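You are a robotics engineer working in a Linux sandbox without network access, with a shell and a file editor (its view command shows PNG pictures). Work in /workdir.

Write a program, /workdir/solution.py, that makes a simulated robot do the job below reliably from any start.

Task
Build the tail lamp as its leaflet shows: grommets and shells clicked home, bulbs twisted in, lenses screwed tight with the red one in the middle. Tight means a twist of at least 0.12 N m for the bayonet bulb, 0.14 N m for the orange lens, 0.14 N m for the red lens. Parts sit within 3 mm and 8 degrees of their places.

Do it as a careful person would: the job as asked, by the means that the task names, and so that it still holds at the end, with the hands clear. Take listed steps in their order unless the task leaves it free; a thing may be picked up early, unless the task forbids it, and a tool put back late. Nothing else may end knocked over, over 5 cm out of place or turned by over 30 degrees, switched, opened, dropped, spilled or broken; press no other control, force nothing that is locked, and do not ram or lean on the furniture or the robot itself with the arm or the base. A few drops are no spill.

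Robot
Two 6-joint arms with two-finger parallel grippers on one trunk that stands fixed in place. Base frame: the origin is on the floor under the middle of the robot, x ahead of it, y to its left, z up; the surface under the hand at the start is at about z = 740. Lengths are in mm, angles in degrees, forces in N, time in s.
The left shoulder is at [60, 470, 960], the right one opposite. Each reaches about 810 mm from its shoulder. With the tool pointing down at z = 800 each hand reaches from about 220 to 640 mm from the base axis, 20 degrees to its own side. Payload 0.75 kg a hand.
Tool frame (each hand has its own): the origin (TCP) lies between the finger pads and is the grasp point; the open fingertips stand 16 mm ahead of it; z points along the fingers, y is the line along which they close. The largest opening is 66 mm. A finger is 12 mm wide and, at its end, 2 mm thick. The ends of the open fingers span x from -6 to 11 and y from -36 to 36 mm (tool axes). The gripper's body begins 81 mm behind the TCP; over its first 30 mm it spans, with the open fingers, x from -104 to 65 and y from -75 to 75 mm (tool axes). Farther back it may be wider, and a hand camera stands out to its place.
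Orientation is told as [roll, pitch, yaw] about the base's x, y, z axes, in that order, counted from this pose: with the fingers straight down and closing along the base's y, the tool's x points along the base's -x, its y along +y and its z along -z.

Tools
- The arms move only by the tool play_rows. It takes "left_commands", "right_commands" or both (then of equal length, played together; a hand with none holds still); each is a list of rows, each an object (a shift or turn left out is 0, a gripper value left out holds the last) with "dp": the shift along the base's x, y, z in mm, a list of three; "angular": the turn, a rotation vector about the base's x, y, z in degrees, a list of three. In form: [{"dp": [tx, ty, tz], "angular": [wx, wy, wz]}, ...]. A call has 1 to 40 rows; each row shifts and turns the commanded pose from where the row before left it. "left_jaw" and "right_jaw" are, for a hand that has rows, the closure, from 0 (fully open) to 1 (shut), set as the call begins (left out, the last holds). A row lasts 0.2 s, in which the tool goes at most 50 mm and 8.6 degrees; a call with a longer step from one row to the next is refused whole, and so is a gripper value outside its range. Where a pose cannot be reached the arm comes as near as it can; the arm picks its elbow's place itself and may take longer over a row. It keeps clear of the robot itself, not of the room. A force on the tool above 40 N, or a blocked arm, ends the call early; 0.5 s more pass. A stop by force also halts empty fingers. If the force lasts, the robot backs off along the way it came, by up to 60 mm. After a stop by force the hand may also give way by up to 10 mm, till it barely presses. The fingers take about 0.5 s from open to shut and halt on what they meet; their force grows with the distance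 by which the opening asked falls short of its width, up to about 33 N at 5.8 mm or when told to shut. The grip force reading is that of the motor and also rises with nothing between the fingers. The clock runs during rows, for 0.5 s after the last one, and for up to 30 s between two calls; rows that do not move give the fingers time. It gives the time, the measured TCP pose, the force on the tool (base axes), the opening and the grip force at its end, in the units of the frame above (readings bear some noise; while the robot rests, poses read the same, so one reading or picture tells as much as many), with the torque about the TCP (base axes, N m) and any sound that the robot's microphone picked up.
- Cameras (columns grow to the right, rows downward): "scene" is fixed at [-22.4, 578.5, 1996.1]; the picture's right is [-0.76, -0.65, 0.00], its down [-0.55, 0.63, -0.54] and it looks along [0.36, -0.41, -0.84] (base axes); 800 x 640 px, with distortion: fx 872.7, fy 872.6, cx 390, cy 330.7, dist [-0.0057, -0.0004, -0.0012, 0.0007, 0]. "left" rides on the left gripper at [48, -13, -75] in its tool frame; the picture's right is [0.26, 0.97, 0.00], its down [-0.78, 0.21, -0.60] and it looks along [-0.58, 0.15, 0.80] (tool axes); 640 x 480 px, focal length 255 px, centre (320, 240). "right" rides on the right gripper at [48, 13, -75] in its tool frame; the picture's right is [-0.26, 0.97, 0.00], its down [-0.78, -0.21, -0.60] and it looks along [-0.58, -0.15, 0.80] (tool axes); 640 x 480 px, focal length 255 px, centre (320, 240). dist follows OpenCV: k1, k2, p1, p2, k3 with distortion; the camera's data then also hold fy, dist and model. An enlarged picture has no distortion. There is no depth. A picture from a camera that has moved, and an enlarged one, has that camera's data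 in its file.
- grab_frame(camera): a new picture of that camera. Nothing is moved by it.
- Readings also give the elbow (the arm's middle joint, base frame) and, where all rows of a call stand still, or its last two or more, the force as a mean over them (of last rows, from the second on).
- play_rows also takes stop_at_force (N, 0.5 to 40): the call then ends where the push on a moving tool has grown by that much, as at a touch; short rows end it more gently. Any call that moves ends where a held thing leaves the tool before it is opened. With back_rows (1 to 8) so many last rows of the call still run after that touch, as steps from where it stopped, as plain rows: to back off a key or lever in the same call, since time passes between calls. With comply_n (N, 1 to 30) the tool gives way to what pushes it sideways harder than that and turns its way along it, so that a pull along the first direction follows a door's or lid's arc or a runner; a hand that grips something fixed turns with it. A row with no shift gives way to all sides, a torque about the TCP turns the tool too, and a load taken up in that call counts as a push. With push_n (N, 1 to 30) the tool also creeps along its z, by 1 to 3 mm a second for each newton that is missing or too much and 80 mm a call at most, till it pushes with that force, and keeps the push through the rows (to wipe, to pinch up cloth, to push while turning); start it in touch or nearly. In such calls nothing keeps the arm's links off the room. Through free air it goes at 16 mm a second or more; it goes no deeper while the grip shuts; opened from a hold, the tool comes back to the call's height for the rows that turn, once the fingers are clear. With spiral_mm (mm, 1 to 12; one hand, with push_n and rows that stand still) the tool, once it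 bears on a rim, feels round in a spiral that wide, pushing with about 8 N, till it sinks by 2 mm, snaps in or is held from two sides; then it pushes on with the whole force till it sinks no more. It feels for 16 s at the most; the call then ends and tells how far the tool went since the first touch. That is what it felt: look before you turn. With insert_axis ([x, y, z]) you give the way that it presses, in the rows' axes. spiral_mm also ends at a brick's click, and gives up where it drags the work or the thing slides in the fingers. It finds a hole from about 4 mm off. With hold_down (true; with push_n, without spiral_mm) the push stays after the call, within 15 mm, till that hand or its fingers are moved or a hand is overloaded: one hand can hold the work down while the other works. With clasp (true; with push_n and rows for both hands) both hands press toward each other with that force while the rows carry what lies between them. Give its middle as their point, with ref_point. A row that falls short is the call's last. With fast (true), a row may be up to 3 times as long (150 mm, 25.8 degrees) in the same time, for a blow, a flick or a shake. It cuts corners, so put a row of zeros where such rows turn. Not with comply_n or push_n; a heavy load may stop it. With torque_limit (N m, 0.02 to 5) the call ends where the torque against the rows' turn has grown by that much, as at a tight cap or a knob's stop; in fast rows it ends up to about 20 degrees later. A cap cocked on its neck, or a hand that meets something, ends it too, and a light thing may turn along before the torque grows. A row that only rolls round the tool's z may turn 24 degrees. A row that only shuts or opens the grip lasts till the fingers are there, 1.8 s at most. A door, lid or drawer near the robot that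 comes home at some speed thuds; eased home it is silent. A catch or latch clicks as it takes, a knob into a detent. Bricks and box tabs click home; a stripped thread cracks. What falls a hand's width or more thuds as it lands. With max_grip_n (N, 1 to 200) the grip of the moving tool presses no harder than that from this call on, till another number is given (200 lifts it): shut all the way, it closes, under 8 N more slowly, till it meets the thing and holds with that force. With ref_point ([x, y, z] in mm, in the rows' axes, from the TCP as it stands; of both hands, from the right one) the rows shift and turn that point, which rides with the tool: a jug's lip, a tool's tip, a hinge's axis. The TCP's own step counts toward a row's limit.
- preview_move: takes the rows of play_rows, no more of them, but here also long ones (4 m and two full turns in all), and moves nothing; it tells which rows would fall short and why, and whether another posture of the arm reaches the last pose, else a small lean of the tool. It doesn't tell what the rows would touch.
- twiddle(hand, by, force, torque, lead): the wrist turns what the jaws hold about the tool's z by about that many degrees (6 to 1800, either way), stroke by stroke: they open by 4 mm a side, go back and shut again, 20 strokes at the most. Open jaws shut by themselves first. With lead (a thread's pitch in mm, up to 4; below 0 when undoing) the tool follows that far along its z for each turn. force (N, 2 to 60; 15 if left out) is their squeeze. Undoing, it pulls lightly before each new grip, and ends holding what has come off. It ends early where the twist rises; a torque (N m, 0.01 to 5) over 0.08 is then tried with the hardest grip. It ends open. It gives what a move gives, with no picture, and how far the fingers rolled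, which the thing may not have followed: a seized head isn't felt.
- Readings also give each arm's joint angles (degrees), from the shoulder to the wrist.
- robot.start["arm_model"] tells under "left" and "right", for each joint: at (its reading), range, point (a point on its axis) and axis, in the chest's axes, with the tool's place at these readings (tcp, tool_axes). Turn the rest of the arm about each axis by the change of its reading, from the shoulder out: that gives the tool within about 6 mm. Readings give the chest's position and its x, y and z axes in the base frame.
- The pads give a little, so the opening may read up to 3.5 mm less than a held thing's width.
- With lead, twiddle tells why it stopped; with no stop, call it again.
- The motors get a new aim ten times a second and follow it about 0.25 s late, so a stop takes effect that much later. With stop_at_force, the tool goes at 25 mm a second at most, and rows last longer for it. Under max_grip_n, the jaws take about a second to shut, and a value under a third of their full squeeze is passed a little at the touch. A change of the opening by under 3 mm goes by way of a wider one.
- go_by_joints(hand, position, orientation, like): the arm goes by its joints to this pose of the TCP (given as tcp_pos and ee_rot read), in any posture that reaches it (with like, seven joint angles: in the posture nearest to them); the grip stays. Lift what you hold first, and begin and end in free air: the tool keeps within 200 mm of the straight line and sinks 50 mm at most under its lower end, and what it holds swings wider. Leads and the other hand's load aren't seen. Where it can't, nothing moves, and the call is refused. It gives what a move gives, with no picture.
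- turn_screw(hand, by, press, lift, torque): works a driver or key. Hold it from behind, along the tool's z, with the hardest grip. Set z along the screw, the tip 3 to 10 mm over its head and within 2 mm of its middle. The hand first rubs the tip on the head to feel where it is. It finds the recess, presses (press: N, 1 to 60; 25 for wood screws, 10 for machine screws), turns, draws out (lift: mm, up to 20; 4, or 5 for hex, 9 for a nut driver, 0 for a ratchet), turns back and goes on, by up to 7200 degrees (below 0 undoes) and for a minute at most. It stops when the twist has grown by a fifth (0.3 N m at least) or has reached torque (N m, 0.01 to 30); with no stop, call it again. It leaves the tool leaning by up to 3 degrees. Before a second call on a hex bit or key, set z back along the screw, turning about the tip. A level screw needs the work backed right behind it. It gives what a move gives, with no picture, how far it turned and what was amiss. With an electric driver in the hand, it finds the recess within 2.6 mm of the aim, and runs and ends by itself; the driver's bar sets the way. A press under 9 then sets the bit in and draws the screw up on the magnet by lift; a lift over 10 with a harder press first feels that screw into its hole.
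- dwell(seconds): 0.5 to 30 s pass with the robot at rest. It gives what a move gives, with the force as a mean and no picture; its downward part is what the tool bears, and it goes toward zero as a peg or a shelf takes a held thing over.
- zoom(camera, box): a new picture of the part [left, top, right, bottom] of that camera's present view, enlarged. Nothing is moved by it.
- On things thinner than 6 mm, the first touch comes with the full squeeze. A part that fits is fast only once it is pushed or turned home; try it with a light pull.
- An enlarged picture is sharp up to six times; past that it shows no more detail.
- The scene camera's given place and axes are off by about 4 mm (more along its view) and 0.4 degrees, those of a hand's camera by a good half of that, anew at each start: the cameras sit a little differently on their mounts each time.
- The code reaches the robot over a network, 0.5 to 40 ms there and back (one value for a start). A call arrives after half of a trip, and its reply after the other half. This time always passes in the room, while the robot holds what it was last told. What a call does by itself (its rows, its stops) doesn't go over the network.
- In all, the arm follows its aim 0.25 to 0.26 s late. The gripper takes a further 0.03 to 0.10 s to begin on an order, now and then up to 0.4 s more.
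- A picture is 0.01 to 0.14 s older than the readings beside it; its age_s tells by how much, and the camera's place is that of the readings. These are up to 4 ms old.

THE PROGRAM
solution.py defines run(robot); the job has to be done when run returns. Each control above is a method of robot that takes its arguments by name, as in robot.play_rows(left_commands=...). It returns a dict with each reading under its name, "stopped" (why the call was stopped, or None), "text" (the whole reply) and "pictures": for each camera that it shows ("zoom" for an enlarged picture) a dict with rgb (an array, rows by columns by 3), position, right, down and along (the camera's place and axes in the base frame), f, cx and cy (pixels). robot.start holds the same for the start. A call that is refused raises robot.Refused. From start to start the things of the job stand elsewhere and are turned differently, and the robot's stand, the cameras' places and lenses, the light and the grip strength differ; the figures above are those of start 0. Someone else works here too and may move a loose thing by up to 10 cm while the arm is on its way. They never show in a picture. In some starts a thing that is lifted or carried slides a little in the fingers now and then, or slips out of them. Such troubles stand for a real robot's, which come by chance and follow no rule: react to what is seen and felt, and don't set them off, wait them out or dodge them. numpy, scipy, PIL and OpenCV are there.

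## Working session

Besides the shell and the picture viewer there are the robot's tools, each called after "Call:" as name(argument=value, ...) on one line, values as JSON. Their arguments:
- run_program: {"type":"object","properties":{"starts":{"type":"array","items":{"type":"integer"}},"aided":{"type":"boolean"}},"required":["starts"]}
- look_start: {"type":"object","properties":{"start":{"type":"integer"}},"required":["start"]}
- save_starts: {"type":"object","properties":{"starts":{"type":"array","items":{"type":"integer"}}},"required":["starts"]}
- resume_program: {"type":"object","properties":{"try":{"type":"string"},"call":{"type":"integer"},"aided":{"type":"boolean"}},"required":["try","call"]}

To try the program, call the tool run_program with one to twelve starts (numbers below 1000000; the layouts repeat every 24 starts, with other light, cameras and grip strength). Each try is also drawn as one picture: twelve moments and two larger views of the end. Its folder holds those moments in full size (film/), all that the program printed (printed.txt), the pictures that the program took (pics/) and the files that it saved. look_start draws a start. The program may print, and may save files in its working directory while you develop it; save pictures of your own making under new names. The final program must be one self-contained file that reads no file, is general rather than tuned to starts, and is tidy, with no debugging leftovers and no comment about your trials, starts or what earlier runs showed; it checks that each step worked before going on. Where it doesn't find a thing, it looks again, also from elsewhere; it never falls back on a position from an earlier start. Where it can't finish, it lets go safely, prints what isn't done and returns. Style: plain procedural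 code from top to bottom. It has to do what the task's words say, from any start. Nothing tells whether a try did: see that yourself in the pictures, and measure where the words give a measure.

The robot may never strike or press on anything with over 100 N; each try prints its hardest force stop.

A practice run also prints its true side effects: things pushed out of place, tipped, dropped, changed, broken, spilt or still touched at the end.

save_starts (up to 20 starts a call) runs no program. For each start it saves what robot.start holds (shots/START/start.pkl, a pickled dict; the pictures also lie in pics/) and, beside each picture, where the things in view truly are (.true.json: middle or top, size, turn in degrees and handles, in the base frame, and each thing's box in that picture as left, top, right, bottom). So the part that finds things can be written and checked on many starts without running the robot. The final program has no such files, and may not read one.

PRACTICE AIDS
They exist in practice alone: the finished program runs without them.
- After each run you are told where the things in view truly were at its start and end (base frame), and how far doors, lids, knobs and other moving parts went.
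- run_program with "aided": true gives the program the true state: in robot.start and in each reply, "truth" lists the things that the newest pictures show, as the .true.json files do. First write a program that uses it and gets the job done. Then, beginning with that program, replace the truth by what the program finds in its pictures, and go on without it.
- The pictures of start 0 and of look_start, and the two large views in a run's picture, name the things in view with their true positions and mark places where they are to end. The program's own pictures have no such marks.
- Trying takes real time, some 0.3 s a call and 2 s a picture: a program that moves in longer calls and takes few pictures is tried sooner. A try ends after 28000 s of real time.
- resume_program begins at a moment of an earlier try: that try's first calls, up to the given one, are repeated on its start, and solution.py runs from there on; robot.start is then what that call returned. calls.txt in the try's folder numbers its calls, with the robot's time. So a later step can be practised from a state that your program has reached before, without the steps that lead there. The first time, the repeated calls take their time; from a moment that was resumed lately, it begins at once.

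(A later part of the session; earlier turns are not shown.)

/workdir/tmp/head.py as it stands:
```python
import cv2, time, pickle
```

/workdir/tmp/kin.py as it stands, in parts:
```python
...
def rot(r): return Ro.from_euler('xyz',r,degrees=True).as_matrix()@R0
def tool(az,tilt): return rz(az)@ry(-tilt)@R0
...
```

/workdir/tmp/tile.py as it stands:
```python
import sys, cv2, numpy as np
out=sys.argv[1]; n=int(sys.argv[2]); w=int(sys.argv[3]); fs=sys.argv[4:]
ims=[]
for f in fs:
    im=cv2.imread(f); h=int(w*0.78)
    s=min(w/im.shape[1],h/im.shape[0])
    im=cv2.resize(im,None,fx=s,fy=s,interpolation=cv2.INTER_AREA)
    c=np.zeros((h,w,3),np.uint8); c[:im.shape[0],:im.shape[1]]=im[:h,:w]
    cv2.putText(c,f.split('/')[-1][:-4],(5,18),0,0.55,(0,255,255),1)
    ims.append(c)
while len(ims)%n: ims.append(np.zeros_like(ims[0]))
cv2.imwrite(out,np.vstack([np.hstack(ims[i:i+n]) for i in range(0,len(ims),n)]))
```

View /workdir/tmp/a.png

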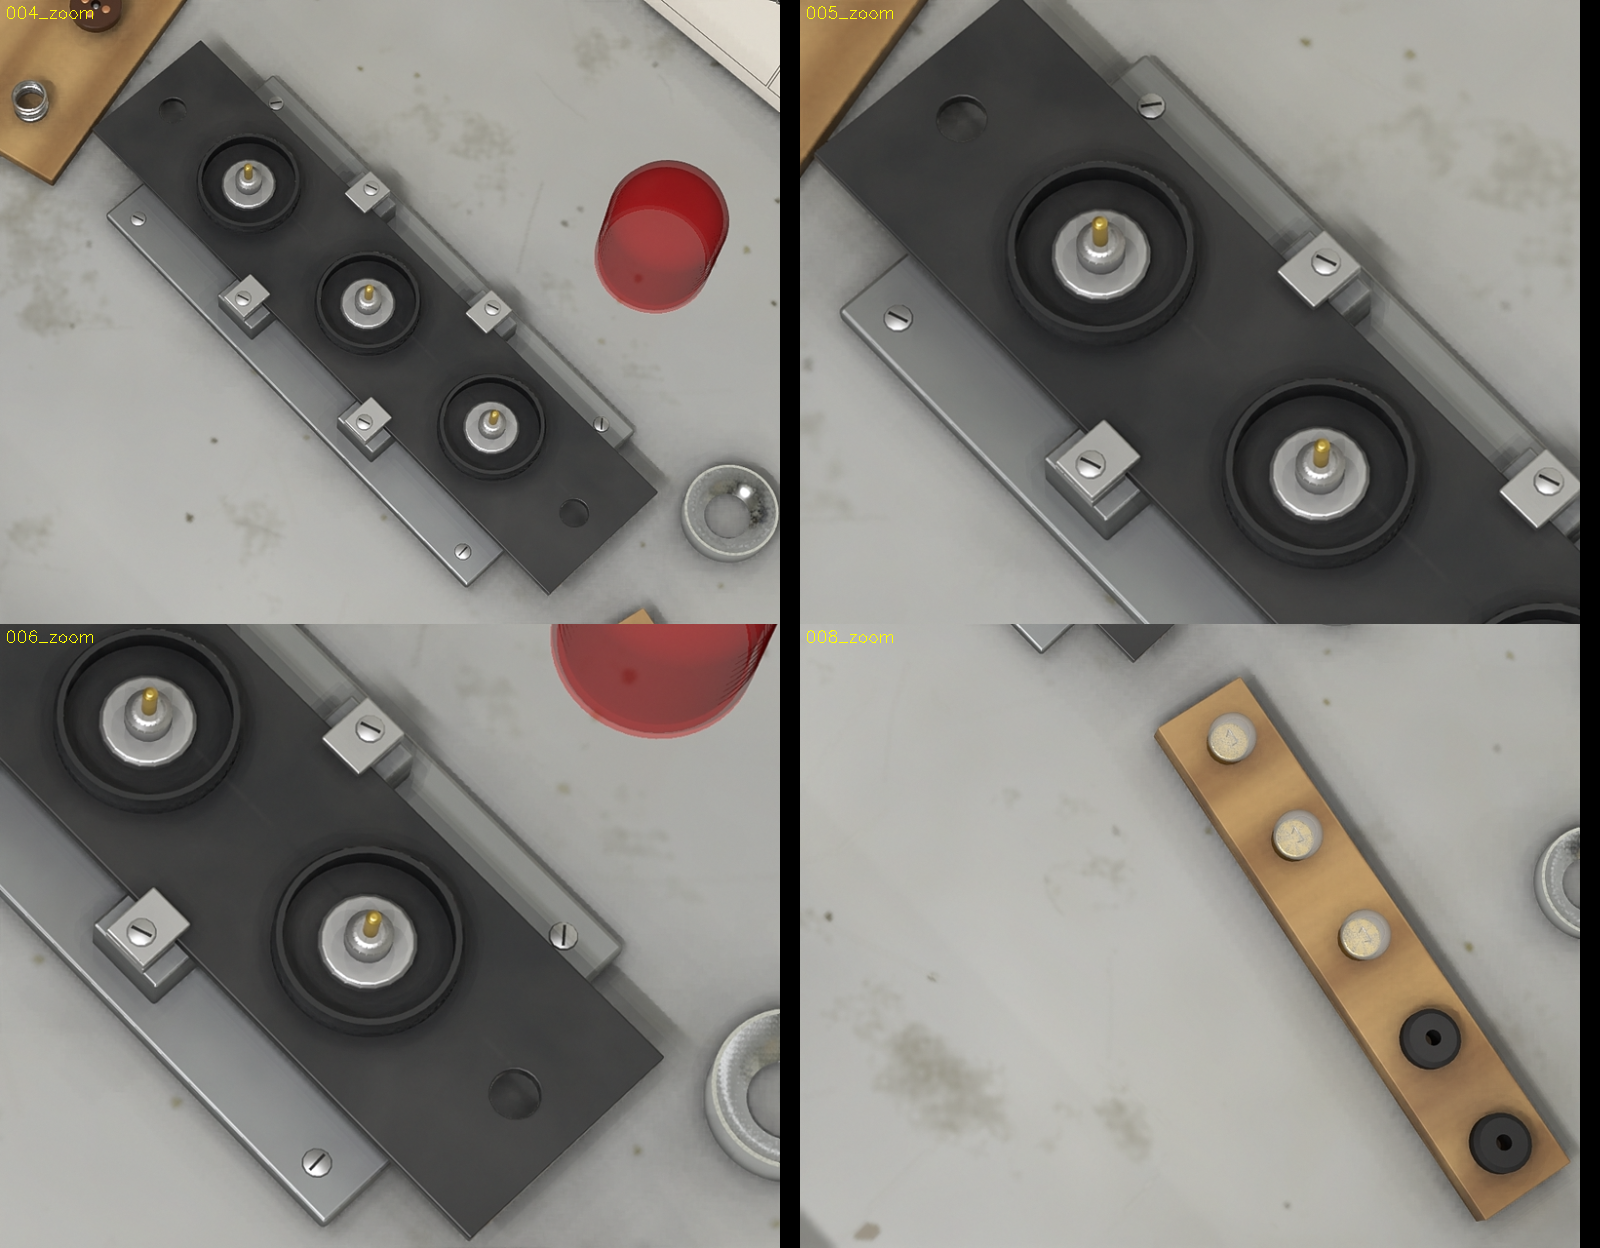

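View /workdir/tmp/b.png

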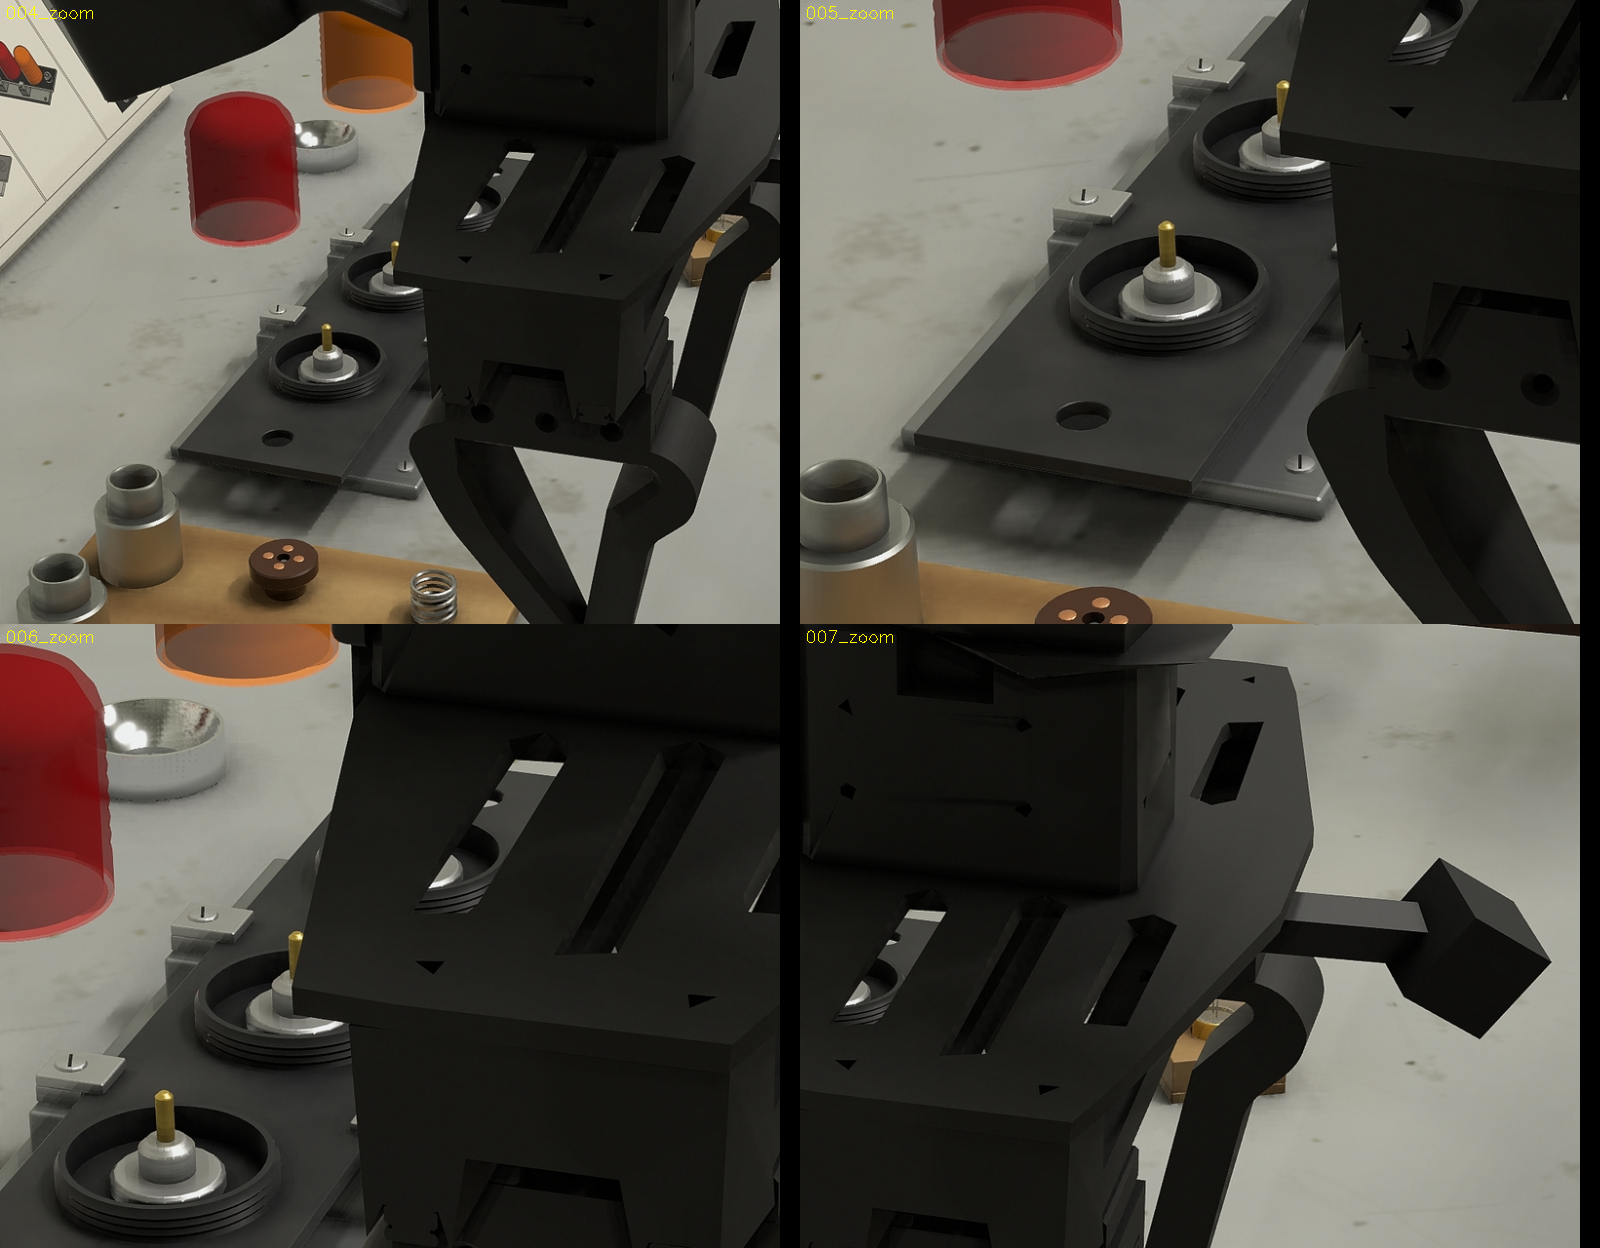

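```bash
cd /workdir; cat > tmp/click.py <<'E'
import pickle, numpy as np
from scipy.optimize import least_squares
np.set_printoptions(precision=1,suppress=True)
L={s:pickle.load(open(f'runs/007_start{s}/log.pkl','rb')) for s in (9,21)}
def pic(s,t): return [l for l in L[s] if l['tag']==t][0]['pic']
def proj(p,P):
    d=P-p['position']; z=d@p['along']; return np.array([d@p['right']/z*p['f']+p['cx'],d@p['down']/z*p['f']+p['cy']])
def back(p,uv,z):
    d=p['along']+p['right']*(uv[0]-p['cx'])/p['f']+p['down']*(uv[1]-p['cy'])/p['f']; return p['position']+d*(z-p['position'][2])/d[2]
k=0.975
a=pic(9,'sp'); b=pic(9,'sp1'); c=pic(21,'sp1')
for z in (760,765):
  print(z,[back(a,np.array(u)/k,z) for u in [(200,42),(93,130),(657,492),(548,594),(173,110),(574,513)]])
# pairs (start 9 sp1, start 21 sp1)
pairs={'corner':((815,157),(1192,482)),'hole':((961,118),(1083,413)),'pin':((1100,222),(1167,223)),'pin2':((1322,444),(1283,83)),'disc':((1102,254),(1169,294)),'ring':((1101,248),(1168,283)),'screw':((1326,262),(1084,196)),'fscrew':((898,318),(1300,464)),'cl1':((1279,273),(1131,192)),'cl2':((1314,306),(1111,218))}
ref=None
O9=np.array([490,28,0.]);
def res(x):
    r=[]
    for i,(n,(u,v)) in enumerate(pairs.items()):
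        P=x[2+3*i:5+3*i]
        r+=list(proj(b,P)-(np.array(u)-[800,0])/k)+list(proj(c,P+[x[0],x[1],0])-(np.array(v)-[800,0])/k)
    r.append((x[2+3*7+2]-746.5)*10)
    return r
s=least_squares(res,[10,-40]+[490,100,765]*len(pairs))
print(s.x[:2],s.fun)
for i,n in enumerate(pairs): print(n,s.x[2+3*i:5+3*i])
z=dict(zip(pairs,s.x[2:].reshape(-1,3)[:,2]))
B=lambda u,zz: back(b,(np.array(u)-[800,0])/k,zz)
print('clamp',[B(u,z['screw']-1) for u in [(1103,421),(1139,457),(1098,495),(1062,459),(1090,464),(1326,262)]])
print('ring',[B(u,z['ring']) for u in [(1006,250),(1015,250),(1188,247),(1197,247)]])
print('disc',[B(u,z['disc']) for u in [(1052,254),(1151,254)]])
print('boss',[B(u,z['disc']+5) for u in [(1077,248),(1125,248)]],[B(u,z['pin']) for u in [(1092,232),(1108,232)]])
print('hole',[B(u,z['hole']) for u in [(935,118),(988,118)]])
print('foot',[B(u,745) for u in [(841,313),(1043,652),(1148,56)]])
E
python3 tmp/click.py
```

```text
760 [array([525.7, 181.5, 760. ]), array([456.8, 181.2, 760. ]), array([ 527.1, -127.6,  760. ]), array([ 457.6, -127.8,  760. ]), array([492. , 163.2, 760. ]), array([ 492.5, -109.1,  760. ])]
765 [array([524.1, 179.5, 765. ]), array([455.6, 179.2, 765. ]), array([ 525.5, -128.1,  765. ]), array([ 456.4, -128.4,  765. ]), array([490.6, 161.3, 765. ]), array([ 491.1, -109.7,  765. ])]
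[ 12.4 -24.8] [ 0.1 -0.1  0.1  0.   1.  -1.5  1.6  0.6 -0.1  0.1 -0.2 -0.1 -1.1  1.7
 -2.1 -0.7  0.1 -0.1  0.1  0.   0.1 -0.1  0.1  0.   0.7 -1.1  1.3  0.5
 -1.5  2.5 -2.6 -0.6 -2.1  3.3 -3.9 -1.4  3.  -4.8  5.7  2.   0.1]
corner [455.3 179.1 764.5]
hole [490.4 161.  766.9]
pin [489.8 106.1 791.5]
pin2 [489.   24.2 793.4]
disc [490.  106.2 770.9]
ring [490.  106.5 774.3]
screw [530.4  65.4 772.6]
fscrew [444.7 136.8 746.5]
cl1 [516.4  69.2 778.3]
cl2 [523.4  61.3 764.5]
clamp [array([459.3,  71.9, 771.6]), array([459.4,  58.6, 771.6]), array([445. ,  58. , 771.6]), array([444.8,  71.3, 771.6]), array([449.1,  65.5, 771.6]), array([530.4,  65.6, 771.6])]
ring [array([471.8, 122.5, 774.3]), array([473.5, 120.9, 774.3]), array([506.5,  91.7, 774.3]), array([508.2,  90.1, 774.3])]
disc [array([480.6, 114.9, 770.9]), array([499.2,  97.7, 770.9])]
boss [array([485.1, 110.1, 775.9]), array([494. , 101.8, 775.9])] [array([486.5, 105.4, 791.5]), array([489.5, 102.7, 791.5])]
hole [array([485. , 165.4, 766.9]), array([495.1, 156.1, 766.9])]
foot [array([435.8, 148.6, 745. ]), array([412.4,  43.7, 745. ]), array([544.7, 149.2, 745. ])]
```

```bash
cd /workdir; cat > tmp/vis0.py <<'E'
import numpy as np, cv2
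from scipy.spatial.transform import Rotation as Ro
from scipy.ndimage import map_coordinates
def camR(p):
    u,_,v=np.linalg.svd(np.array([p['right'],p['down'],p['along']]).T); return u@v
def grey(p):
    return cv2.GaussianBlur(np.sqrt(p['rgb'].astype('f4').mean(2)+4),(0,0),0.7)
def proj(p,Q): return Q[:,:2]/np.maximum(Q[:,2:],1)*p['f']+[p['cx']-.5,p['cy']-.5]
# samples: P,T,N,pol
def circle(c,r,pol,n=48):
    a=(np.arange(n)+.5)*2*np.pi/n; N=np.c_[np.cos(a),np.sin(a),0*a]
    return np.c_[np.array(c)+r*N,np.c_[-N[:,1],N[:,0],0*a],N,np.full(n,pol)]
def line(a,b,N,pol,n):
    a=np.array(a,float);b=np.array(b,float); t=(np.arange(n)+.5)[:,None]/n
    return np.c_[a+t*(b-a),np.tile((b-a)/np.linalg.norm(b-a),(n,1)),np.tile(N,(n,1)),np.full(n,pol)]
def sides(c,r,z0,z1,pol,eye,n=6):
    d=eye[:2]-c[:2]; D=np.linalg.norm(d); out=[]
    for s in (-1,1):
        a=np.arctan2(d[1],d[0])+s*np.arccos(min(r/D,1)); N=np.array([np.cos(a),np.sin(a),0])
        out.append(line(np.r_[c[:2],z0]+r*N,np.r_[c[:2],z1]+r*N,N,pol,n))
    return np.vstack(out)
def hidden(P,eye,tubes,boxes):
    D=eye-P; L=np.linalg.norm(D,axis=1); h=np.zeros(len(P),bool); D=np.where(abs(D)<1e-9,1e-9,D)
    for x,y,ri,ro,z0,z1 in tubes:
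        a=(z0+.05-P[:,2])/D[:,2]; b=(z1-.05-P[:,2])/D[:,2]
        t0=np.maximum(np.minimum(a,b),0.3/L); t1=np.minimum(np.maximum(a,b),1)
        o=P[:,:2]-[x,y]; tm=np.clip(-(o*D[:,:2]).sum(1)/(D[:,:2]**2).sum(1),t0,t1)
        rr=lambda t: np.linalg.norm(o+t[:,None]*D[:,:2],axis=1)
        h|=(t1>t0)&(rr(tm)<ro-.05)&(np.maximum(rr(t0),rr(t1))>ri+.05)
    for lo,hi in boxes:
        a=(np.array(lo)+.05-P)/D; b=(np.array(hi)-.05-P)/D
        h|=np.maximum(np.minimum(a,b).max(1),0.3/L)<np.minimum(np.maximum(a,b).min(1),1)
    return h
def search(p,g,S,R,t,rng,mask=None):
    Q=S[:,:3]@R.T+t; u=proj(p,Q); tt=proj(p,Q+.05*S[:,3:6]@R.T)-u; tt/=np.linalg.norm(tt,axis=1)[:,None]+1e-12
    n=np.c_[tt[:,1],-tt[:,0]]; n*=np.sign(((proj(p,Q+.05*S[:,6:9]@R.T)-u)*n).sum(1)+1e-12)[:,None]
    H,W=g.shape; ok=(Q[:,2]>5)&(u[:,0]>3)&(u[:,0]<W-4)&(u[:,1]>3)&(u[:,1]<H-4)
    if mask is not None: ok&=~mask[np.clip(u[:,1],0,H-1).astype(int),np.clip(u[:,0],0,W-1).astype(int)]
    k=np.arange(-rng-1,rng+1.01,.5); prof=0
    for o in (-1,0,1):
        X=u[:,None]+k[None,:,None]*n[:,None]+o*tt[:,None]
        prof=prof+map_coordinates(g,[X[...,1],X[...,0]],order=1,mode='nearest')/3
    d=prof[:,2:]-prof[:,:-2]; k=k[1:-1]; d=np.where(S[:,9:10]==0,abs(d),d*S[:,9:10])
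    pk=(d[:,1:-1]>=d[:,2:])&(d[:,1:-1]>d[:,:-2])
    sc=np.where(pk,np.minimum(d[:,1:-1],1.0)*np.exp(-.5*(k[1:-1]/rng*1.3)**2),0); i=sc.argmax(1)+1; r=np.arange(len(u))
    a,b,c=d[r,i-1],d[r,i],d[r,i+1]; off=k[i]+.25*(a-c)/np.minimum(a-2*b+c,-1e-6)
    w=np.where(ok&(sc.max(1)>.08),np.clip(b/.6,0,1),0)
    return u+off[:,None]*n,n,w,ok
E
cat > tmp/plate0.py <<'E'
import sys; sys.path.insert(0,'tmp')
from vis0 import *
import pickle
from scipy.optimize import least_squares
np.set_printoptions(precision=2,suppress=True,linewidth=170)
D0=dict(hx=34.5,hy=154,th=3,hole=135.5,hr=6.8,ro=24.5,ri=22.2,rz=8,dr=12.7,dz=4.5,br=6.1,pr=2,cx0=31.3,cx1=46,cy=41,cw=7,cz=5.5,sx=40.5,sr=3.7,sz=6,fsx=45,fsy=111,fsz=-19.5,fr=3.7,pz=24)
def model(D,eye):
    S=[];tubes=[];boxes=[([-D['hx'],-D['hy'],-D['th']],[D['hx'],D['hy'],0])]; tag=[]
    def add(n,s): S.append(s); tag.extend([n]*len(s))
    for s in (-1,1):
        z=-D['th'] if s*eye[0]>D['hx'] else 0
        add('long',line([s*D['hx'],-D['hy'],z],[s*D['hx'],D['hy'],z],[s,0,0],1,80))
        z=-D['th'] if s*eye[1]>D['hy'] else 0
        add('short',line([-D['hx'],s*D['hy'],z],[D['hx'],s*D['hy'],z],[0,s,0],1,20))
        add('hole',circle([0,s*D['hole'],0],D['hr'],0,24))
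        for s2 in (-1,1):
            y=s2*D['cy']; z=D['cz']
            if s*eye[0]>D['cx0']: add('clin',line([s*D['cx0'],y-D['cw']+1,z],[s*D['cx0'],y+D['cw']-1,z],[-s,0,0],-1,8))
            if s*eye[0]<D['cx1']: add('clout',line([s*D['cx1'],y-D['cw']+1,z],[s*D['cx1'],y+D['cw']-1,z],[s,0,0],0,8))
            for s3 in (-1,1):
                if s3*(eye[1]-y)<D['cw']: add('clside',line([s*(D['cx0']+1),y+s3*D['cw'],z],[s*(D['cx1']-1),y+s3*D['cw'],z],[0,s3,0],-1,8))
            boxes.append(([min(s*D['cx0'],s*D['cx1']),y-D['cw']+.3,-20],[max(s*D['cx0'],s*D['cx1']),y+D['cw']-.3,z-.3]))
            add('screw',circle([s*D['sx'],y,D['sz']],D['sr'],0,12))
            add('fscrew',circle([s*D['fsx'],s2*D['fsy'],D['fsz']],D['fr'],0,12))
    for y in (-82,0,82):
        c=np.array([0,y,0.])
        s=circle([0,y,D['rz']],D['ri'],1); add('ringin',s[((eye-s[:,:3])*s[:,6:9]).sum(1)<0] if 0 else s)
        s=circle([0,y,D['rz']],D['ro'],0); add('ringout',s)
        s=circle([0,y,D['dz']],D['dr'],-1); f=((eye-c)[:2]/np.linalg.norm(eye-c)*s[:,6:8]).sum(1)
        s[f>0.1,9]=9; add('disc',s)
        add('pin',sides(c,D['pr'],14,D['pz']-2,0,eye))
        tubes+=[(0,y,D['ri'],D['ro'],0,D['rz']),(0,y,-1,D['dr'],0,D['dz']),(0,y,-1,D['br'],0,12),(0,y,-1,D['pr']-.2,0,26)]
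    return np.vstack(S),np.array(tag),tubes,boxes
def vis(D,eye):
    S,tag,tubes,boxes=model(D,eye); return S,tag,~hidden(S[:,:3],eye,tubes,boxes)&(S[:,9]!=9)
def fitpose(p,R,t,D,rngs=(8,5,3,2),mask=None):
    g=grey(p)
    for rng in rngs:
        S,tag,v=vis(D,-R.T@t); S=S[v]
        e,n,w,ok=search(p,g,S,R,t,rng,mask)
        def res(x):
            return np.r_[w*((proj(p,S[:,:3]@(R@Ro.from_rotvec(x[:3]).as_matrix()).T+t+x[3:])-e)*n).sum(1),x[:3]*(300 if p['f']>900 else 10),x[3:]/30]
        s=least_squares(res,np.zeros(6),loss='cauchy',f_scale=rng/5,x_scale=[.01]*3+[1]*3)
        R=R@Ro.from_rotvec(s.x[:3]).as_matrix(); t=t+s.x[3:]
    r=s.fun[:-6]; 
    return R,t,((w>.2)&(abs(r)<.7*w)).sum()/max(ok.sum(),1)
def coarse(p,R,t,D,span,mask=None):
    g=cv2.GaussianBlur(grey(p),(0,0),1.8); gx=cv2.Sobel(g,-1,1,0)/8; gy=cv2.Sobel(g,-1,0,1)/8
    m=np.hypot(gx,gy); gx=gx/(m+.25); gy=gy/(m+.25)
    if mask is not None: gx[mask]=0; gy[mask]=0
    S,tag,v=vis(D,-R.T@t); S=S[v&(S[:,9]!=0)]; best=(-1e9,)
    e,n,w,ok=search(p,g,S,R,t,2); S=S[ok];n=n[ok]*S[:,9:10]
    for rz in (-4,-2,0,2,4) if p['f']<900 else (0,):
      for sc in (-.04,0,.04) if p['f']<900 else (0,):
        A=Ro.from_euler('z',rz,degrees=True).as_matrix(); Q=(S[:,:3]@R.T+t+t*sc)@A.T
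        for dx in np.arange(-span,span+1,2.5):
            B=np.array([Ro.from_rotvec([-dy/p['f'],dx/p['f'],0]).as_matrix() for dy in np.arange(-span,span+1,2.5)])
            q=Q@B.transpose(0,2,1); u=(q[...,:2]/np.maximum(q[...,2:],1)*p['f']+[p['cx'],p['cy']]).astype(int)
            x=np.clip(u[...,0],0,g.shape[1]-1); y=np.clip(u[...,1],0,g.shape[0]-1)
            s=((gx[y,x]*n[:,0]+gy[y,x]*n[:,1])*((x==u[...,0])&(y==u[...,1]))).sum(1); i=s.argmax()
            if s[i]>best[0]: best=(s[i],B[i]@A@R,B[i]@A@(t+t*sc))
    return best[1:]
def draw(p,R,t,D,k=2):
    im=cv2.resize(p['rgb'][:,:,::-1],None,fx=k,fy=k,interpolation=cv2.INTER_CUBIC); im=(255*(im/255)**.7).astype('u1')
    S,tag,v=vis(D,-R.T@t); Q=S[v,:3]@R.T+t
    for u in proj(p,Q[Q[:,2]>5]): 
        if abs(u).max()<3000: cv2.circle(im,tuple(int(a) for a in (u+.5)*k-.5+.5),1,(0,255,0),-1)
    return im
if __name__=='__main__':
    O={9:[490.5,25,766],21:[503,0,766],4:[513,0,766],15:[497,20,766]}; out=[]
    for s in (9,4,15,21):
        L=pickle.load(open(f'runs/007_start{s}/log.pkl','rb'))
        for i,l in enumerate(L):
            p=l['pic']
            if l['tag'] not in ('sp','sp1','sp2','hand') or (s==21 and l['tag']!='hand'): continue
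            C=camR(p); R=C.T; t=C.T@(O[s]-p['position']); mask=None
            if l['tag']=='hand':
                mask=cv2.dilate(cv2.morphologyEx((cv2.blur(p['rgb'].mean(2),(3,3))<33).astype('u1'),cv2.MORPH_OPEN,np.ones((5,5))),np.ones((9,9)))>0; mask[:150]=False
            R,t=coarse(p,R,t,D0,40,mask)
            R,t,q=fitpose(p,R,t,D0,mask=mask)
            eye=-R.T@t+O[s]; e=Ro.from_matrix(R.T@C.T).as_rotvec(degrees=True)
            print(s,i,l['tag'],l['h'],round(q,2),eye-p['position'],e)
            out.append(dict(l,s=s,i=i,R=R,t=t,q=q,mask=mask))
            cv2.imwrite(f'tmp/o_{s}_{i}.png',draw(p,R,t,D0))
    pickle.dump(out,open('tmp/fits.pkl','wb'))
E
time python3 tmp/plate0.py | head -64; python3 tmp/tile.py tmp/a.png 2 1000 tmp/o_9_2.png tmp/o_4_2.png tmp/o_4_8.png tmp/o_4_12.png
```

```text
9 1 sp None 0.54 [31.38 11.05 15.35] [-0.59  1.87 -0.28]
9 2 sp1 None 0.44 [-3.38 15.84  7.46] [-0.88 -0.07 -0.27]
9 3 sp2 None 0.47 [ 21.34 -21.83   2.21] [1.18 1.19 0.08]
9 6 hand left 0.45 [-5.4  16.82 -0.92] [-4.49  0.13  1.17]
9 7 hand left 0.54 [-8.4   0.61  1.95] [-1.71 -0.01  2.78]
9 8 hand left 0.54 [-11.47   2.32  -0.66] [-2.22 -1.37  2.46]
9 9 hand left 0.4 [-9.43 -0.86  1.33] [-1.74 -0.99  2.73]
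9 10 hand left 0.54 [-11.23   2.    -0.99] [-1.88 -1.21  2.8 ]
9 11 hand left 0.43 [-10.43  -0.55   2.29] [-1.83 -0.33  2.89]
9 12 hand left 0.42 [-8.91 -0.02  2.13] [-2.31  0.14  2.85]
9 13 hand left 0.5 [-7.56 -1.21  5.31] [-1.95  1.71  2.8 ]
9 14 hand left 0.39 [-8.62 -1.78  3.28] [-2.46  0.38  2.75]
9 15 hand left 0.28 [-4.1   4.86 -9.41] [-7.14  0.18  2.19]
9 16 hand left 0.39 [-13.74  -9.34   1.74] [-0.58 -1.88  3.39]
9 17 hand left 0.4 [ -8.2   -9.5  -21.76] [-2.7  -3.45  2.19]
9 18 hand left 0.53 [-5.81  0.71  3.7 ] [-1.84  0.64  2.82]
9 19 hand right 0.53 [-5.96 -7.64 -9.04] [ 4.63 -1.18  1.14]
9 20 hand right 0.5 [-7.99  3.96 -5.23] [ 2.67 -0.84  0.05]
9 21 hand right 0.46 [-2.13 -6.46 -5.17] [5.28 0.05 1.51]
9 22 hand right 0.41 [-4.57  0.78 -1.8 ] [ 2.4  -0.47  0.29]
9 23 hand right 0.61 [-5.45  4.79 -4.51] [ 2.59 -0.28  0.09]
9 24 hand right 0.41 [-3.53  3.37  1.33] [ 2.25 -0.02 -0.15]
9 25 hand right 0.43 [-3.59  2.45  3.35] [ 2.35  0.01 -0.33]
9 26 hand right 0.54 [-5.16  3.39  2.84] [ 1.96 -0.93 -0.43]
9 27 hand right 0.41 [-5.83  1.74  0.83] [ 2.2  -0.45  0.4 ]
9 28 hand right 0.25 [-112.35   71.39   45.15] [-20.5  -29.55  -5.61]
9 29 hand right 0.53 [-5.34  5.14 -4.27] [ 2.32 -0.87 -0.21]
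9 30 hand right 0.52 [-4.47  5.66 -2.16] [ 2.27 -0.77 -0.47]
9 31 hand right 0.41 [-2.62 -7.66 -5.57] [ 5.49 -0.18  1.72]
4 1 sp None 0.03 [  9.51  -0.13 -21.45] [-0.73  1.11 -0.8 ]
4 2 sp1 None 0.04 [ 2.43  0.03 -1.6 ] [ 0.25  0.14 -0.47]
4 3 sp2 None 0.02 [ 11.62 -19.92 -25.78] [-0.13 -0.15  0.25]
4 6 hand left 0.53 [ 12.77 -18.72  -2.02] [-2.77 -1.93  0.6 ]
4 7 hand left 0.61 [ 10.88 -29.54  -1.22] [-0.99 -1.92  1.69]
4 8 hand left 0.51 [ 10.08 -27.28  -0.48] [-1.57 -2.35  1.22]
4 9 hand left 0.34 [ -1.42 -15.54  -4.  ] [-5.32 -6.92  0.49]
4 10 hand left 0.54 [ 14.84 -27.35   2.39] [-1.02 -0.63  1.7 ]
4 11 hand left 0.29 [14.2   8.07 -1.45] [-12.06  -0.51  -6.06]
4 12 hand left 0.14 [-1.82  1.05 -5.93] [-3.77 -6.26 -1.61]
4 13 hand left 0.3 [ 5.81  3.19 -5.87] [-10.01  -3.38  -8.35]
4 14 hand left 0.24 [ 3.96 -2.15 -4.36] [-6.29 -3.76 -4.31]
4 15 hand left 0.24 [  3.81 -13.04 -23.03] [-6.8  -6.61  0.38]
4 16 hand left 0.56 [ 11.16 -29.41   0.49] [-0.22 -2.27  1.71]
4 17 hand left 0.57 [ 13.44 -28.68   0.57] [-0.65 -1.6   1.64]
4 18 hand left 0.58 [ 16.13 -28.61   3.6 ] [-1.28 -0.25  1.54]
4 19 hand right 0.51 [ 17.92 -45.14  -7.67] [ 1.69 -1.52  3.33]
4 20 hand right 0.36 [ 8.08  1.55 -4.53] [-7.42 -3.76 -1.78]
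4 21 hand right 0.19 [ 23.31 -14.04  -8.1 ] [12.16 -1.07  9.7 ]
4 22 hand right 0.37 [ 21.66 -11.73   7.59] [-5.28  1.43  0.69]
4 23 hand right 0.29 [5.24 7.03 2.04] [-4.66 -4.83  0.95]
4 24 hand right 0.27 [-7.12 -5.18 -0.09] [-6.38 -6.98 -2.18]
4 25 hand right 0.15 [ 0.55 -2.47 -4.42] [-0.84 -6.28  2.91]
4 26 hand right 0.17 [-3.88 -0.11 -5.8 ] [-0.71 -7.33  2.89]
4 27 hand right 0.24 [-2.79  3.69 11.32] [-8.66 -2.19 -6.02]
4 28 hand right 0.12 [ -4.81  11.46 -38.72] [  9.82 -12.39   0.4 ]
4 29 hand right 0.5 [  1.88 -11.5   -1.18] [-1.72 -5.11  1.5 ]
4 30 hand right 0.46 [ 17.3  -15.11  -8.97] [-1.49 -2.24  1.9 ]
4 31 hand right 0.14 [-23.24   0.15   0.14] [ 5.12 -8.97  7.14]
15 1 sp None 0.48 [ 42.93 -13.05   6.99] [0.37 2.36 0.69]
15 2 sp1 None 0.38 [ 4.92 23.33 -8.66] [-1.45  0.25  0.13]
15 3 sp2 None 0.4 [  1.73 -35.3   11.18] [1.64 0.33 0.92]
15 6 hand left 0.56 [ 6.73 13.86 -6.88] [ 0.03  0.39 -2.04]
15 7 hand left 0.6 [ 7.95 -1.29  0.42] [ 3.22  0.62 -0.38]
15 8 hand left 0.57 [11.39 -1.32  3.92] [ 2.64  2.73 -0.57]
real	0m44.449s
user	0m42.840s
sys	0m1.745s
```

View /workdir/tmp/a.png

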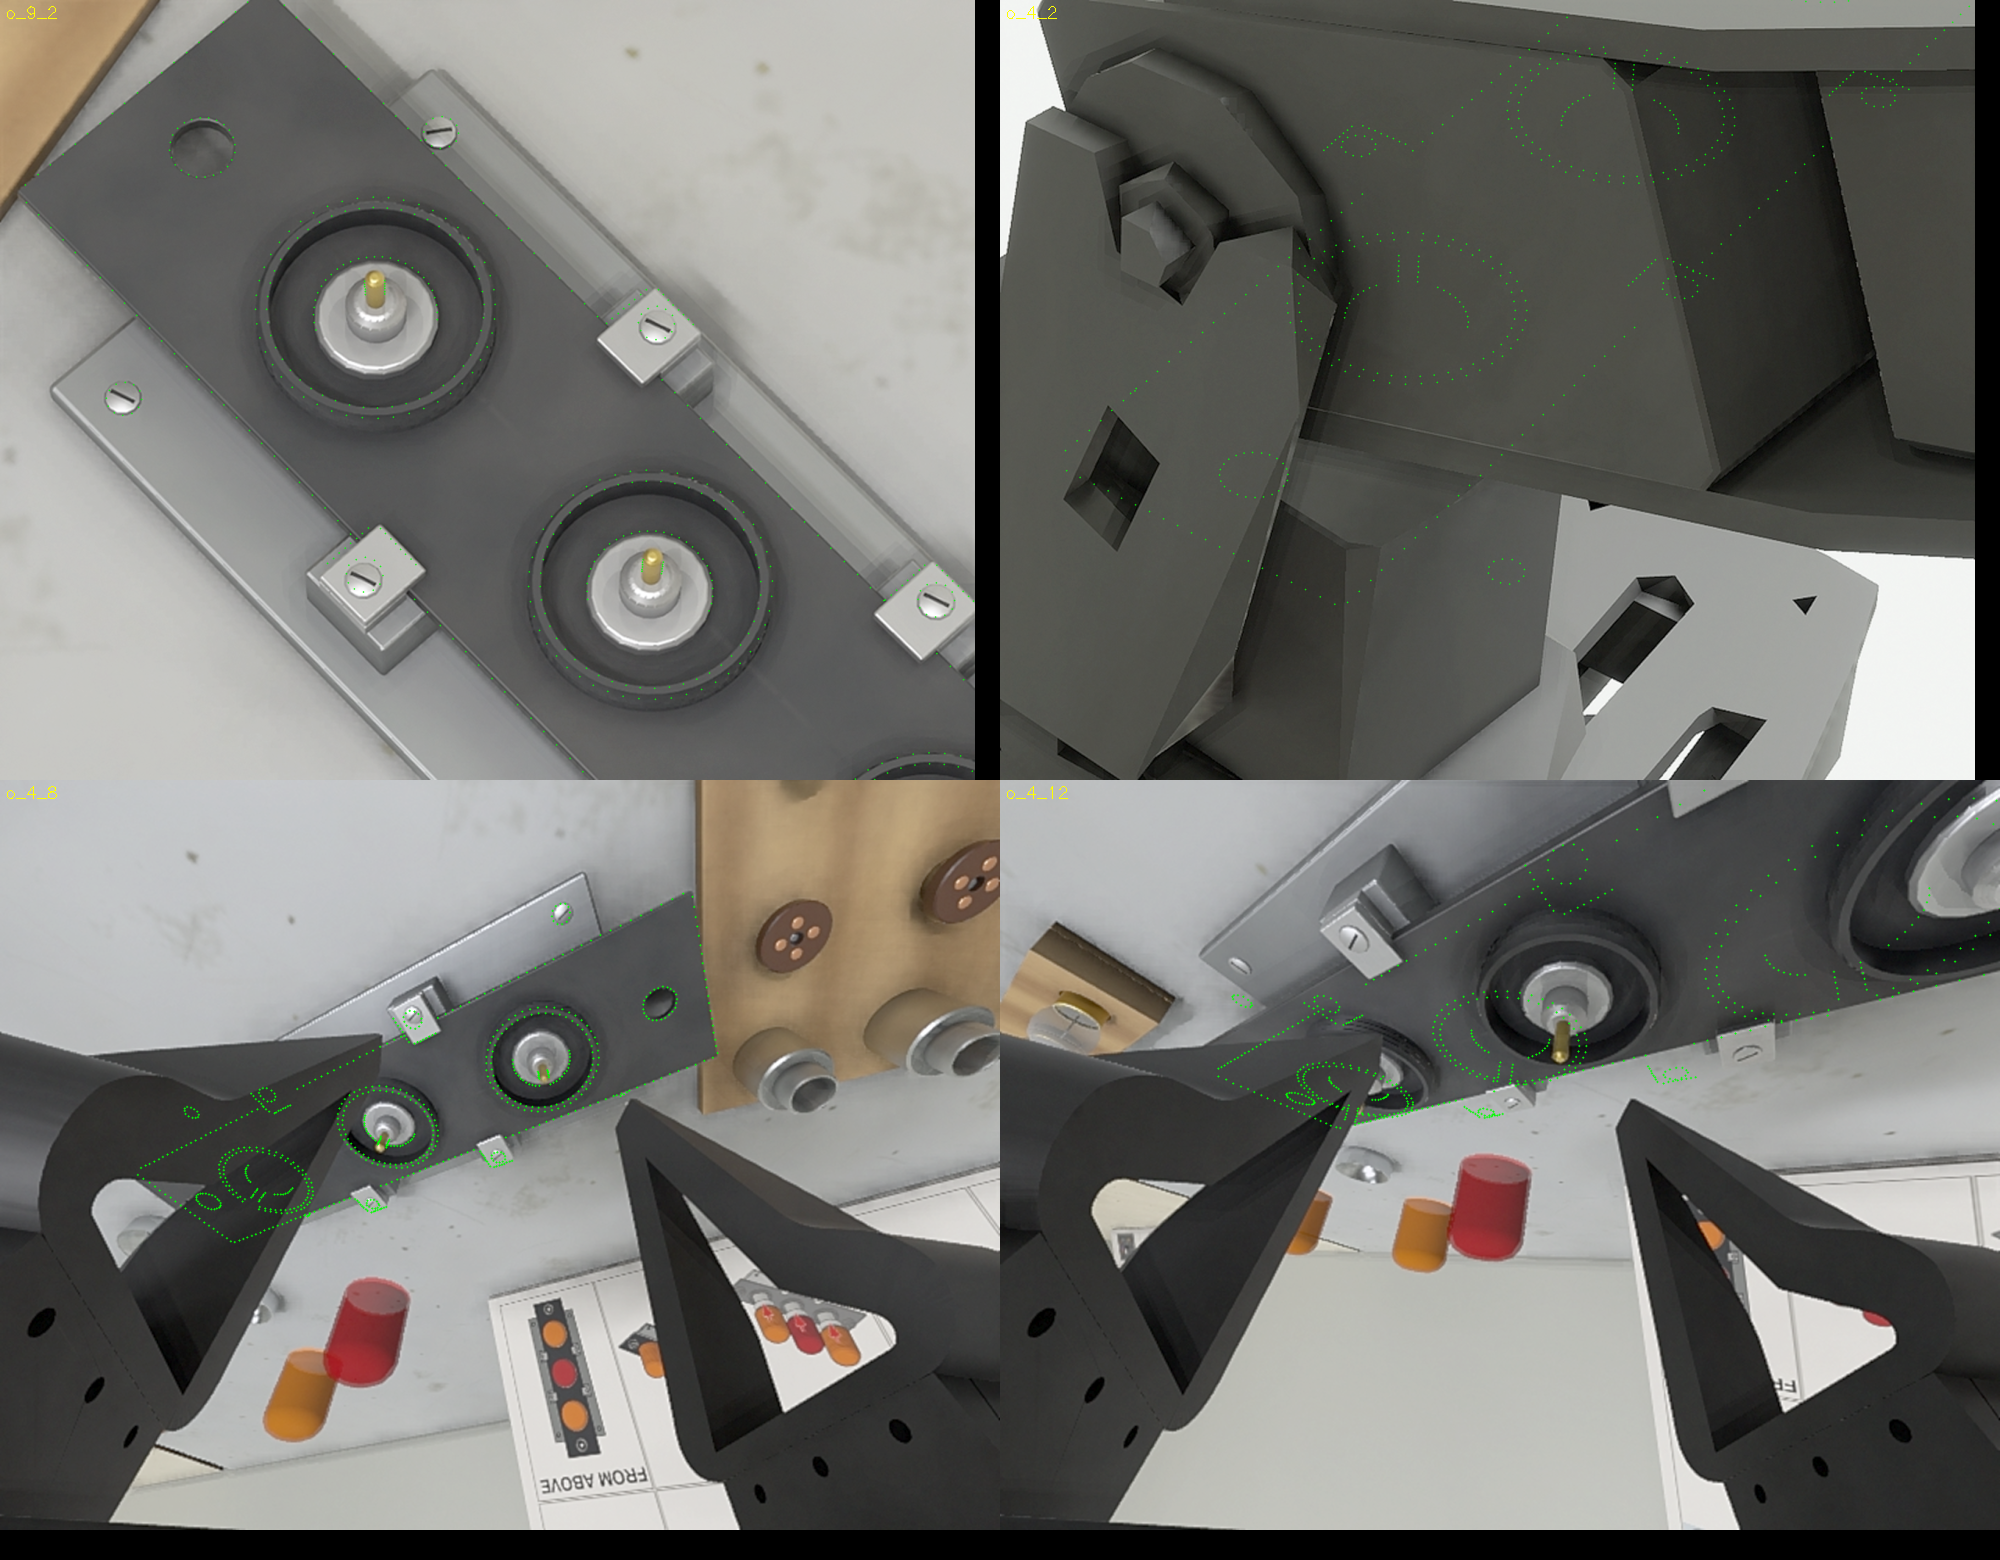

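```bash
cd /workdir; cat tmp/kin.py tmp/head.py > solution.py; cat >> solution.py <<'E'
np.set_printoptions(precision=2,suppress=True,linewidth=200)
def run(robot):
    cmd={h:[np.array(robot.start[h+'_tcp_pos']),rot(robot.start[h+'_ee_rot'])] for h in ('left','right')}
    log=[]
    def go(h,p,R,tag='',hold=0,v=40,**k):
        dp=np.array(p)-cmd[h][0]; w=Ro.from_matrix(R@cmd[h][1].T).as_rotvec(degrees=True)
        n=int(max(np.linalg.norm(dp)/v,np.linalg.norm(w)/(v/5)))+1
        r=robot.play_rows(**{h+'_commands':[dict(dp=(dp/n).tolist(),angular=(w/n).tolist())]*n+[{}]*hold},**k)
        cmd[h]=[np.array(p,float),R]
        if r['stopped']: print(r['stopped'])
        return r
    def keep(tag,r,p,h=None):
        log.append(dict(tag=tag,h=h,r={k:v for k,v in r.items() if k!='pictures'} if r else None,pic=p))
    S=robot.start['pictures']['scene']
    def zs(tag,P,w):
        d=np.array(P)-S['position']; z=d@S['along']; u=d@S['right']/z*S['f']+S['cx']; v=d@S['down']/z*S['f']+S['cy']; w=w*S['f']/z
        try: keep(tag,None,robot.zoom(camera='scene',box=[int(u-w),int(v-w*.8),int(u+w),int(v+w*.8)])['pictures']['zoom'])
        except robot.Refused as e: print(e)
    zs('spring',[404,229,755],40); zs('disc',[462,231,757],40); zs('shell',[520,233,767],40); zs('refl',[543,-239,747],50); zs('lens',[613,-67,774],65); zs('bulb',[369,-91,762],45); zs('sock',[503,82,775],45)
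    for h,sy in (('left',1),('right',-1)):
        go(h,[300,100*sy,860],tool(-60*sy,-20) if 0 else tool(-150*sy,0))
        for j in (0,.25,.5,.75,1):
            r=robot.play_rows(**{h+'_commands':[{}]*3,h+'_jaw':j}); print(h,j,r['time'],r[h+'_finger_gap'],r[h+'_grasp_force'])
            keep('fing',r,robot.grab_frame(camera=h)['pictures'][h],h)
            if j in (0,.75): keep('fingz',r,robot.zoom(camera=h,box=[200,130,440,310])['pictures']['zoom'],h)
        go(h,[300,300*sy,950],tool(0,0))
    pickle.dump(log,open('log.pkl','wb'))
E
```

```text
(no output)
```

Call:
run_program(starts=[21])

```text
start 21: the program ran to its end; ended at 30 s after 35 calls; force stops 0; side effects: none; picture: runs/008_start21/film.png
truly, at the start (base frame, mm): coil spring middle [401.0, 349.0, 755.0], turned -88.0 degrees; brown rivet disc middle [459.0, 351.0, 759.0], turned -88.0 degrees; chrome reflector middle [609.0, -155.0, 747.0], turned -100.0 degrees; coil spring middle [403.0, 289.0, 755.0], turned -18.0 degrees; brown rivet disc middle [460.0, 291.0, 759.0], turned -63.0 degrees; chrome reflector middle [543.0, -239.0, 747.0], turned -90.0 degrees; coil spring middle [404.0, 229.0, 755.0], turned 52.0 degrees; brown rivet disc middle [462.0, 231.0, 759.0], turned -38.0 degrees; chrome reflector middle [467.0, -376.0, 747.0], turned -63.0 degrees; holder shell middle [517.0, 353.0, 767.0], turned -88.0 degrees; bayonet bulb middle [369.0, -91.0, 762.0], turned -62.0 degrees; orange lens middle [615.0, -248.0, 774.0], turned -92.0 degrees; holder shell middle [518.0, 293.0, 767.0], turned -88.0 degrees; bayonet bulb middle [391.0, -131.0, 762.0], turned -62.0 degrees; red lens middle [613.0, -67.0, 774.0], turned -111.0 degrees; holder shell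 middle [520.0, 233.0, 767.0], turned -88.0 degrees
truly, at the end (base frame, mm): coil spring middle [401.0, 349.0, 755.0], turned -88.0 degrees; brown rivet disc middle [459.0, 351.0, 759.0], turned -88.0 degrees; chrome reflector middle [609.0, -155.0, 747.0], turned -100.0 degrees; coil spring middle [403.0, 289.0, 755.0], turned -18.0 degrees; brown rivet disc middle [460.0, 291.0, 759.0], turned -63.0 degrees; chrome reflector middle [543.0, -239.0, 747.0], turned -90.0 degrees; coil spring middle [404.0, 229.0, 755.0], turned 52.0 degrees; brown rivet disc middle [462.0, 231.0, 759.0], turned -38.0 degrees; holder shell middle [517.0, 353.0, 767.0], turned -88.0 degrees; bayonet bulb middle [369.0, -91.0, 762.0], turned -62.0 degrees; orange lens middle [615.0, -248.0, 774.0], turned -92.0 degrees; holder shell middle [518.0, 293.0, 767.0], turned -88.0 degrees; bayonet bulb middle [391.0, -131.0, 762.0], turned -62.0 degrees; red lens middle [613.0, -67.0, 774.0], turned -111.0 degrees; holder shell middle [520.0, 233.0, 767.0], turned -88.0 degrees; bayonet bulb middle [412.0, -170.0, 762.0], turned -62.0 degrees
left 0 5.6 66.1 0.1
left 0.25 7.0 50.1 0.1
left 0.5 8.3 32.9 0.1
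left 0.75 9.7 16.3 0.1
left 1 11.0 0.0 26.1
right 0 20.8 66.1 0.2
right 0.25 22.1 50.0 0.1
right 0.5 23.5 33.1 0.1
right 0.75 24.6 17.1 0.0
right 1 26.0 0.0 26.2
```

```bash
cd /workdir; cat > tmp/ortho.py <<'E'
import pickle, numpy as np, cv2
L=pickle.load(open('runs/008_start21/log.pkl','rb'))
ims=[]
for l in L[:7]:
    p=l['pic']; im=p['rgb'][:,:,::-1]; im=(255*(im/255)**.8).astype('u1')
    ray=p['along']+p['right']*(400-p['cx'])/p['f']+p['down']*(320-p['cy'])/p['f']
    z=(760-p['position'][2])/ray[2]
    el=np.degrees(np.arcsin(-ray[2]/np.linalg.norm(ray)))
    print(l['tag'],'px/mm',round(p['f']/z,2),'elev',round(el,1))
    ims.append(im[70:570,150:650])
ims.append(ims[0]*0)
cv2.imwrite('tmp/a.png',np.vstack([np.hstack(ims[:4]),np.hstack(ims[4:])]))
f=[l for l in L if l['h']=='left']
cv2.imwrite('tmp/b.png',np.vstack([np.hstack([(255*(f[i]['pic']['rgb'][:,:,::-1]/255)**.55).astype('u1') for i in r]) for r in ((0,3,4),(1,5,6))]))
print([(l['tag'],l['r']['left_finger_gap']) for l in f])
E
python3 tmp/ortho.py
```

```text
spring px/mm 10.05 elev 36.0
disc px/mm 10.01 elev 35.1
shell px/mm 9.81 elev 33.5
refl px/mm 8.19 elev 22.7
lens px/mm 5.95 elev 24.1
bulb px/mm 8.83 elev 26.0
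sock px/mm 8.6 elev 28.7
[('fing', 66.1), ('fingz', 66.1), ('fing', 50.1), ('fing', 32.9), ('fing', 16.3), ('fingz', 16.3), ('fing', 0.0)]
```

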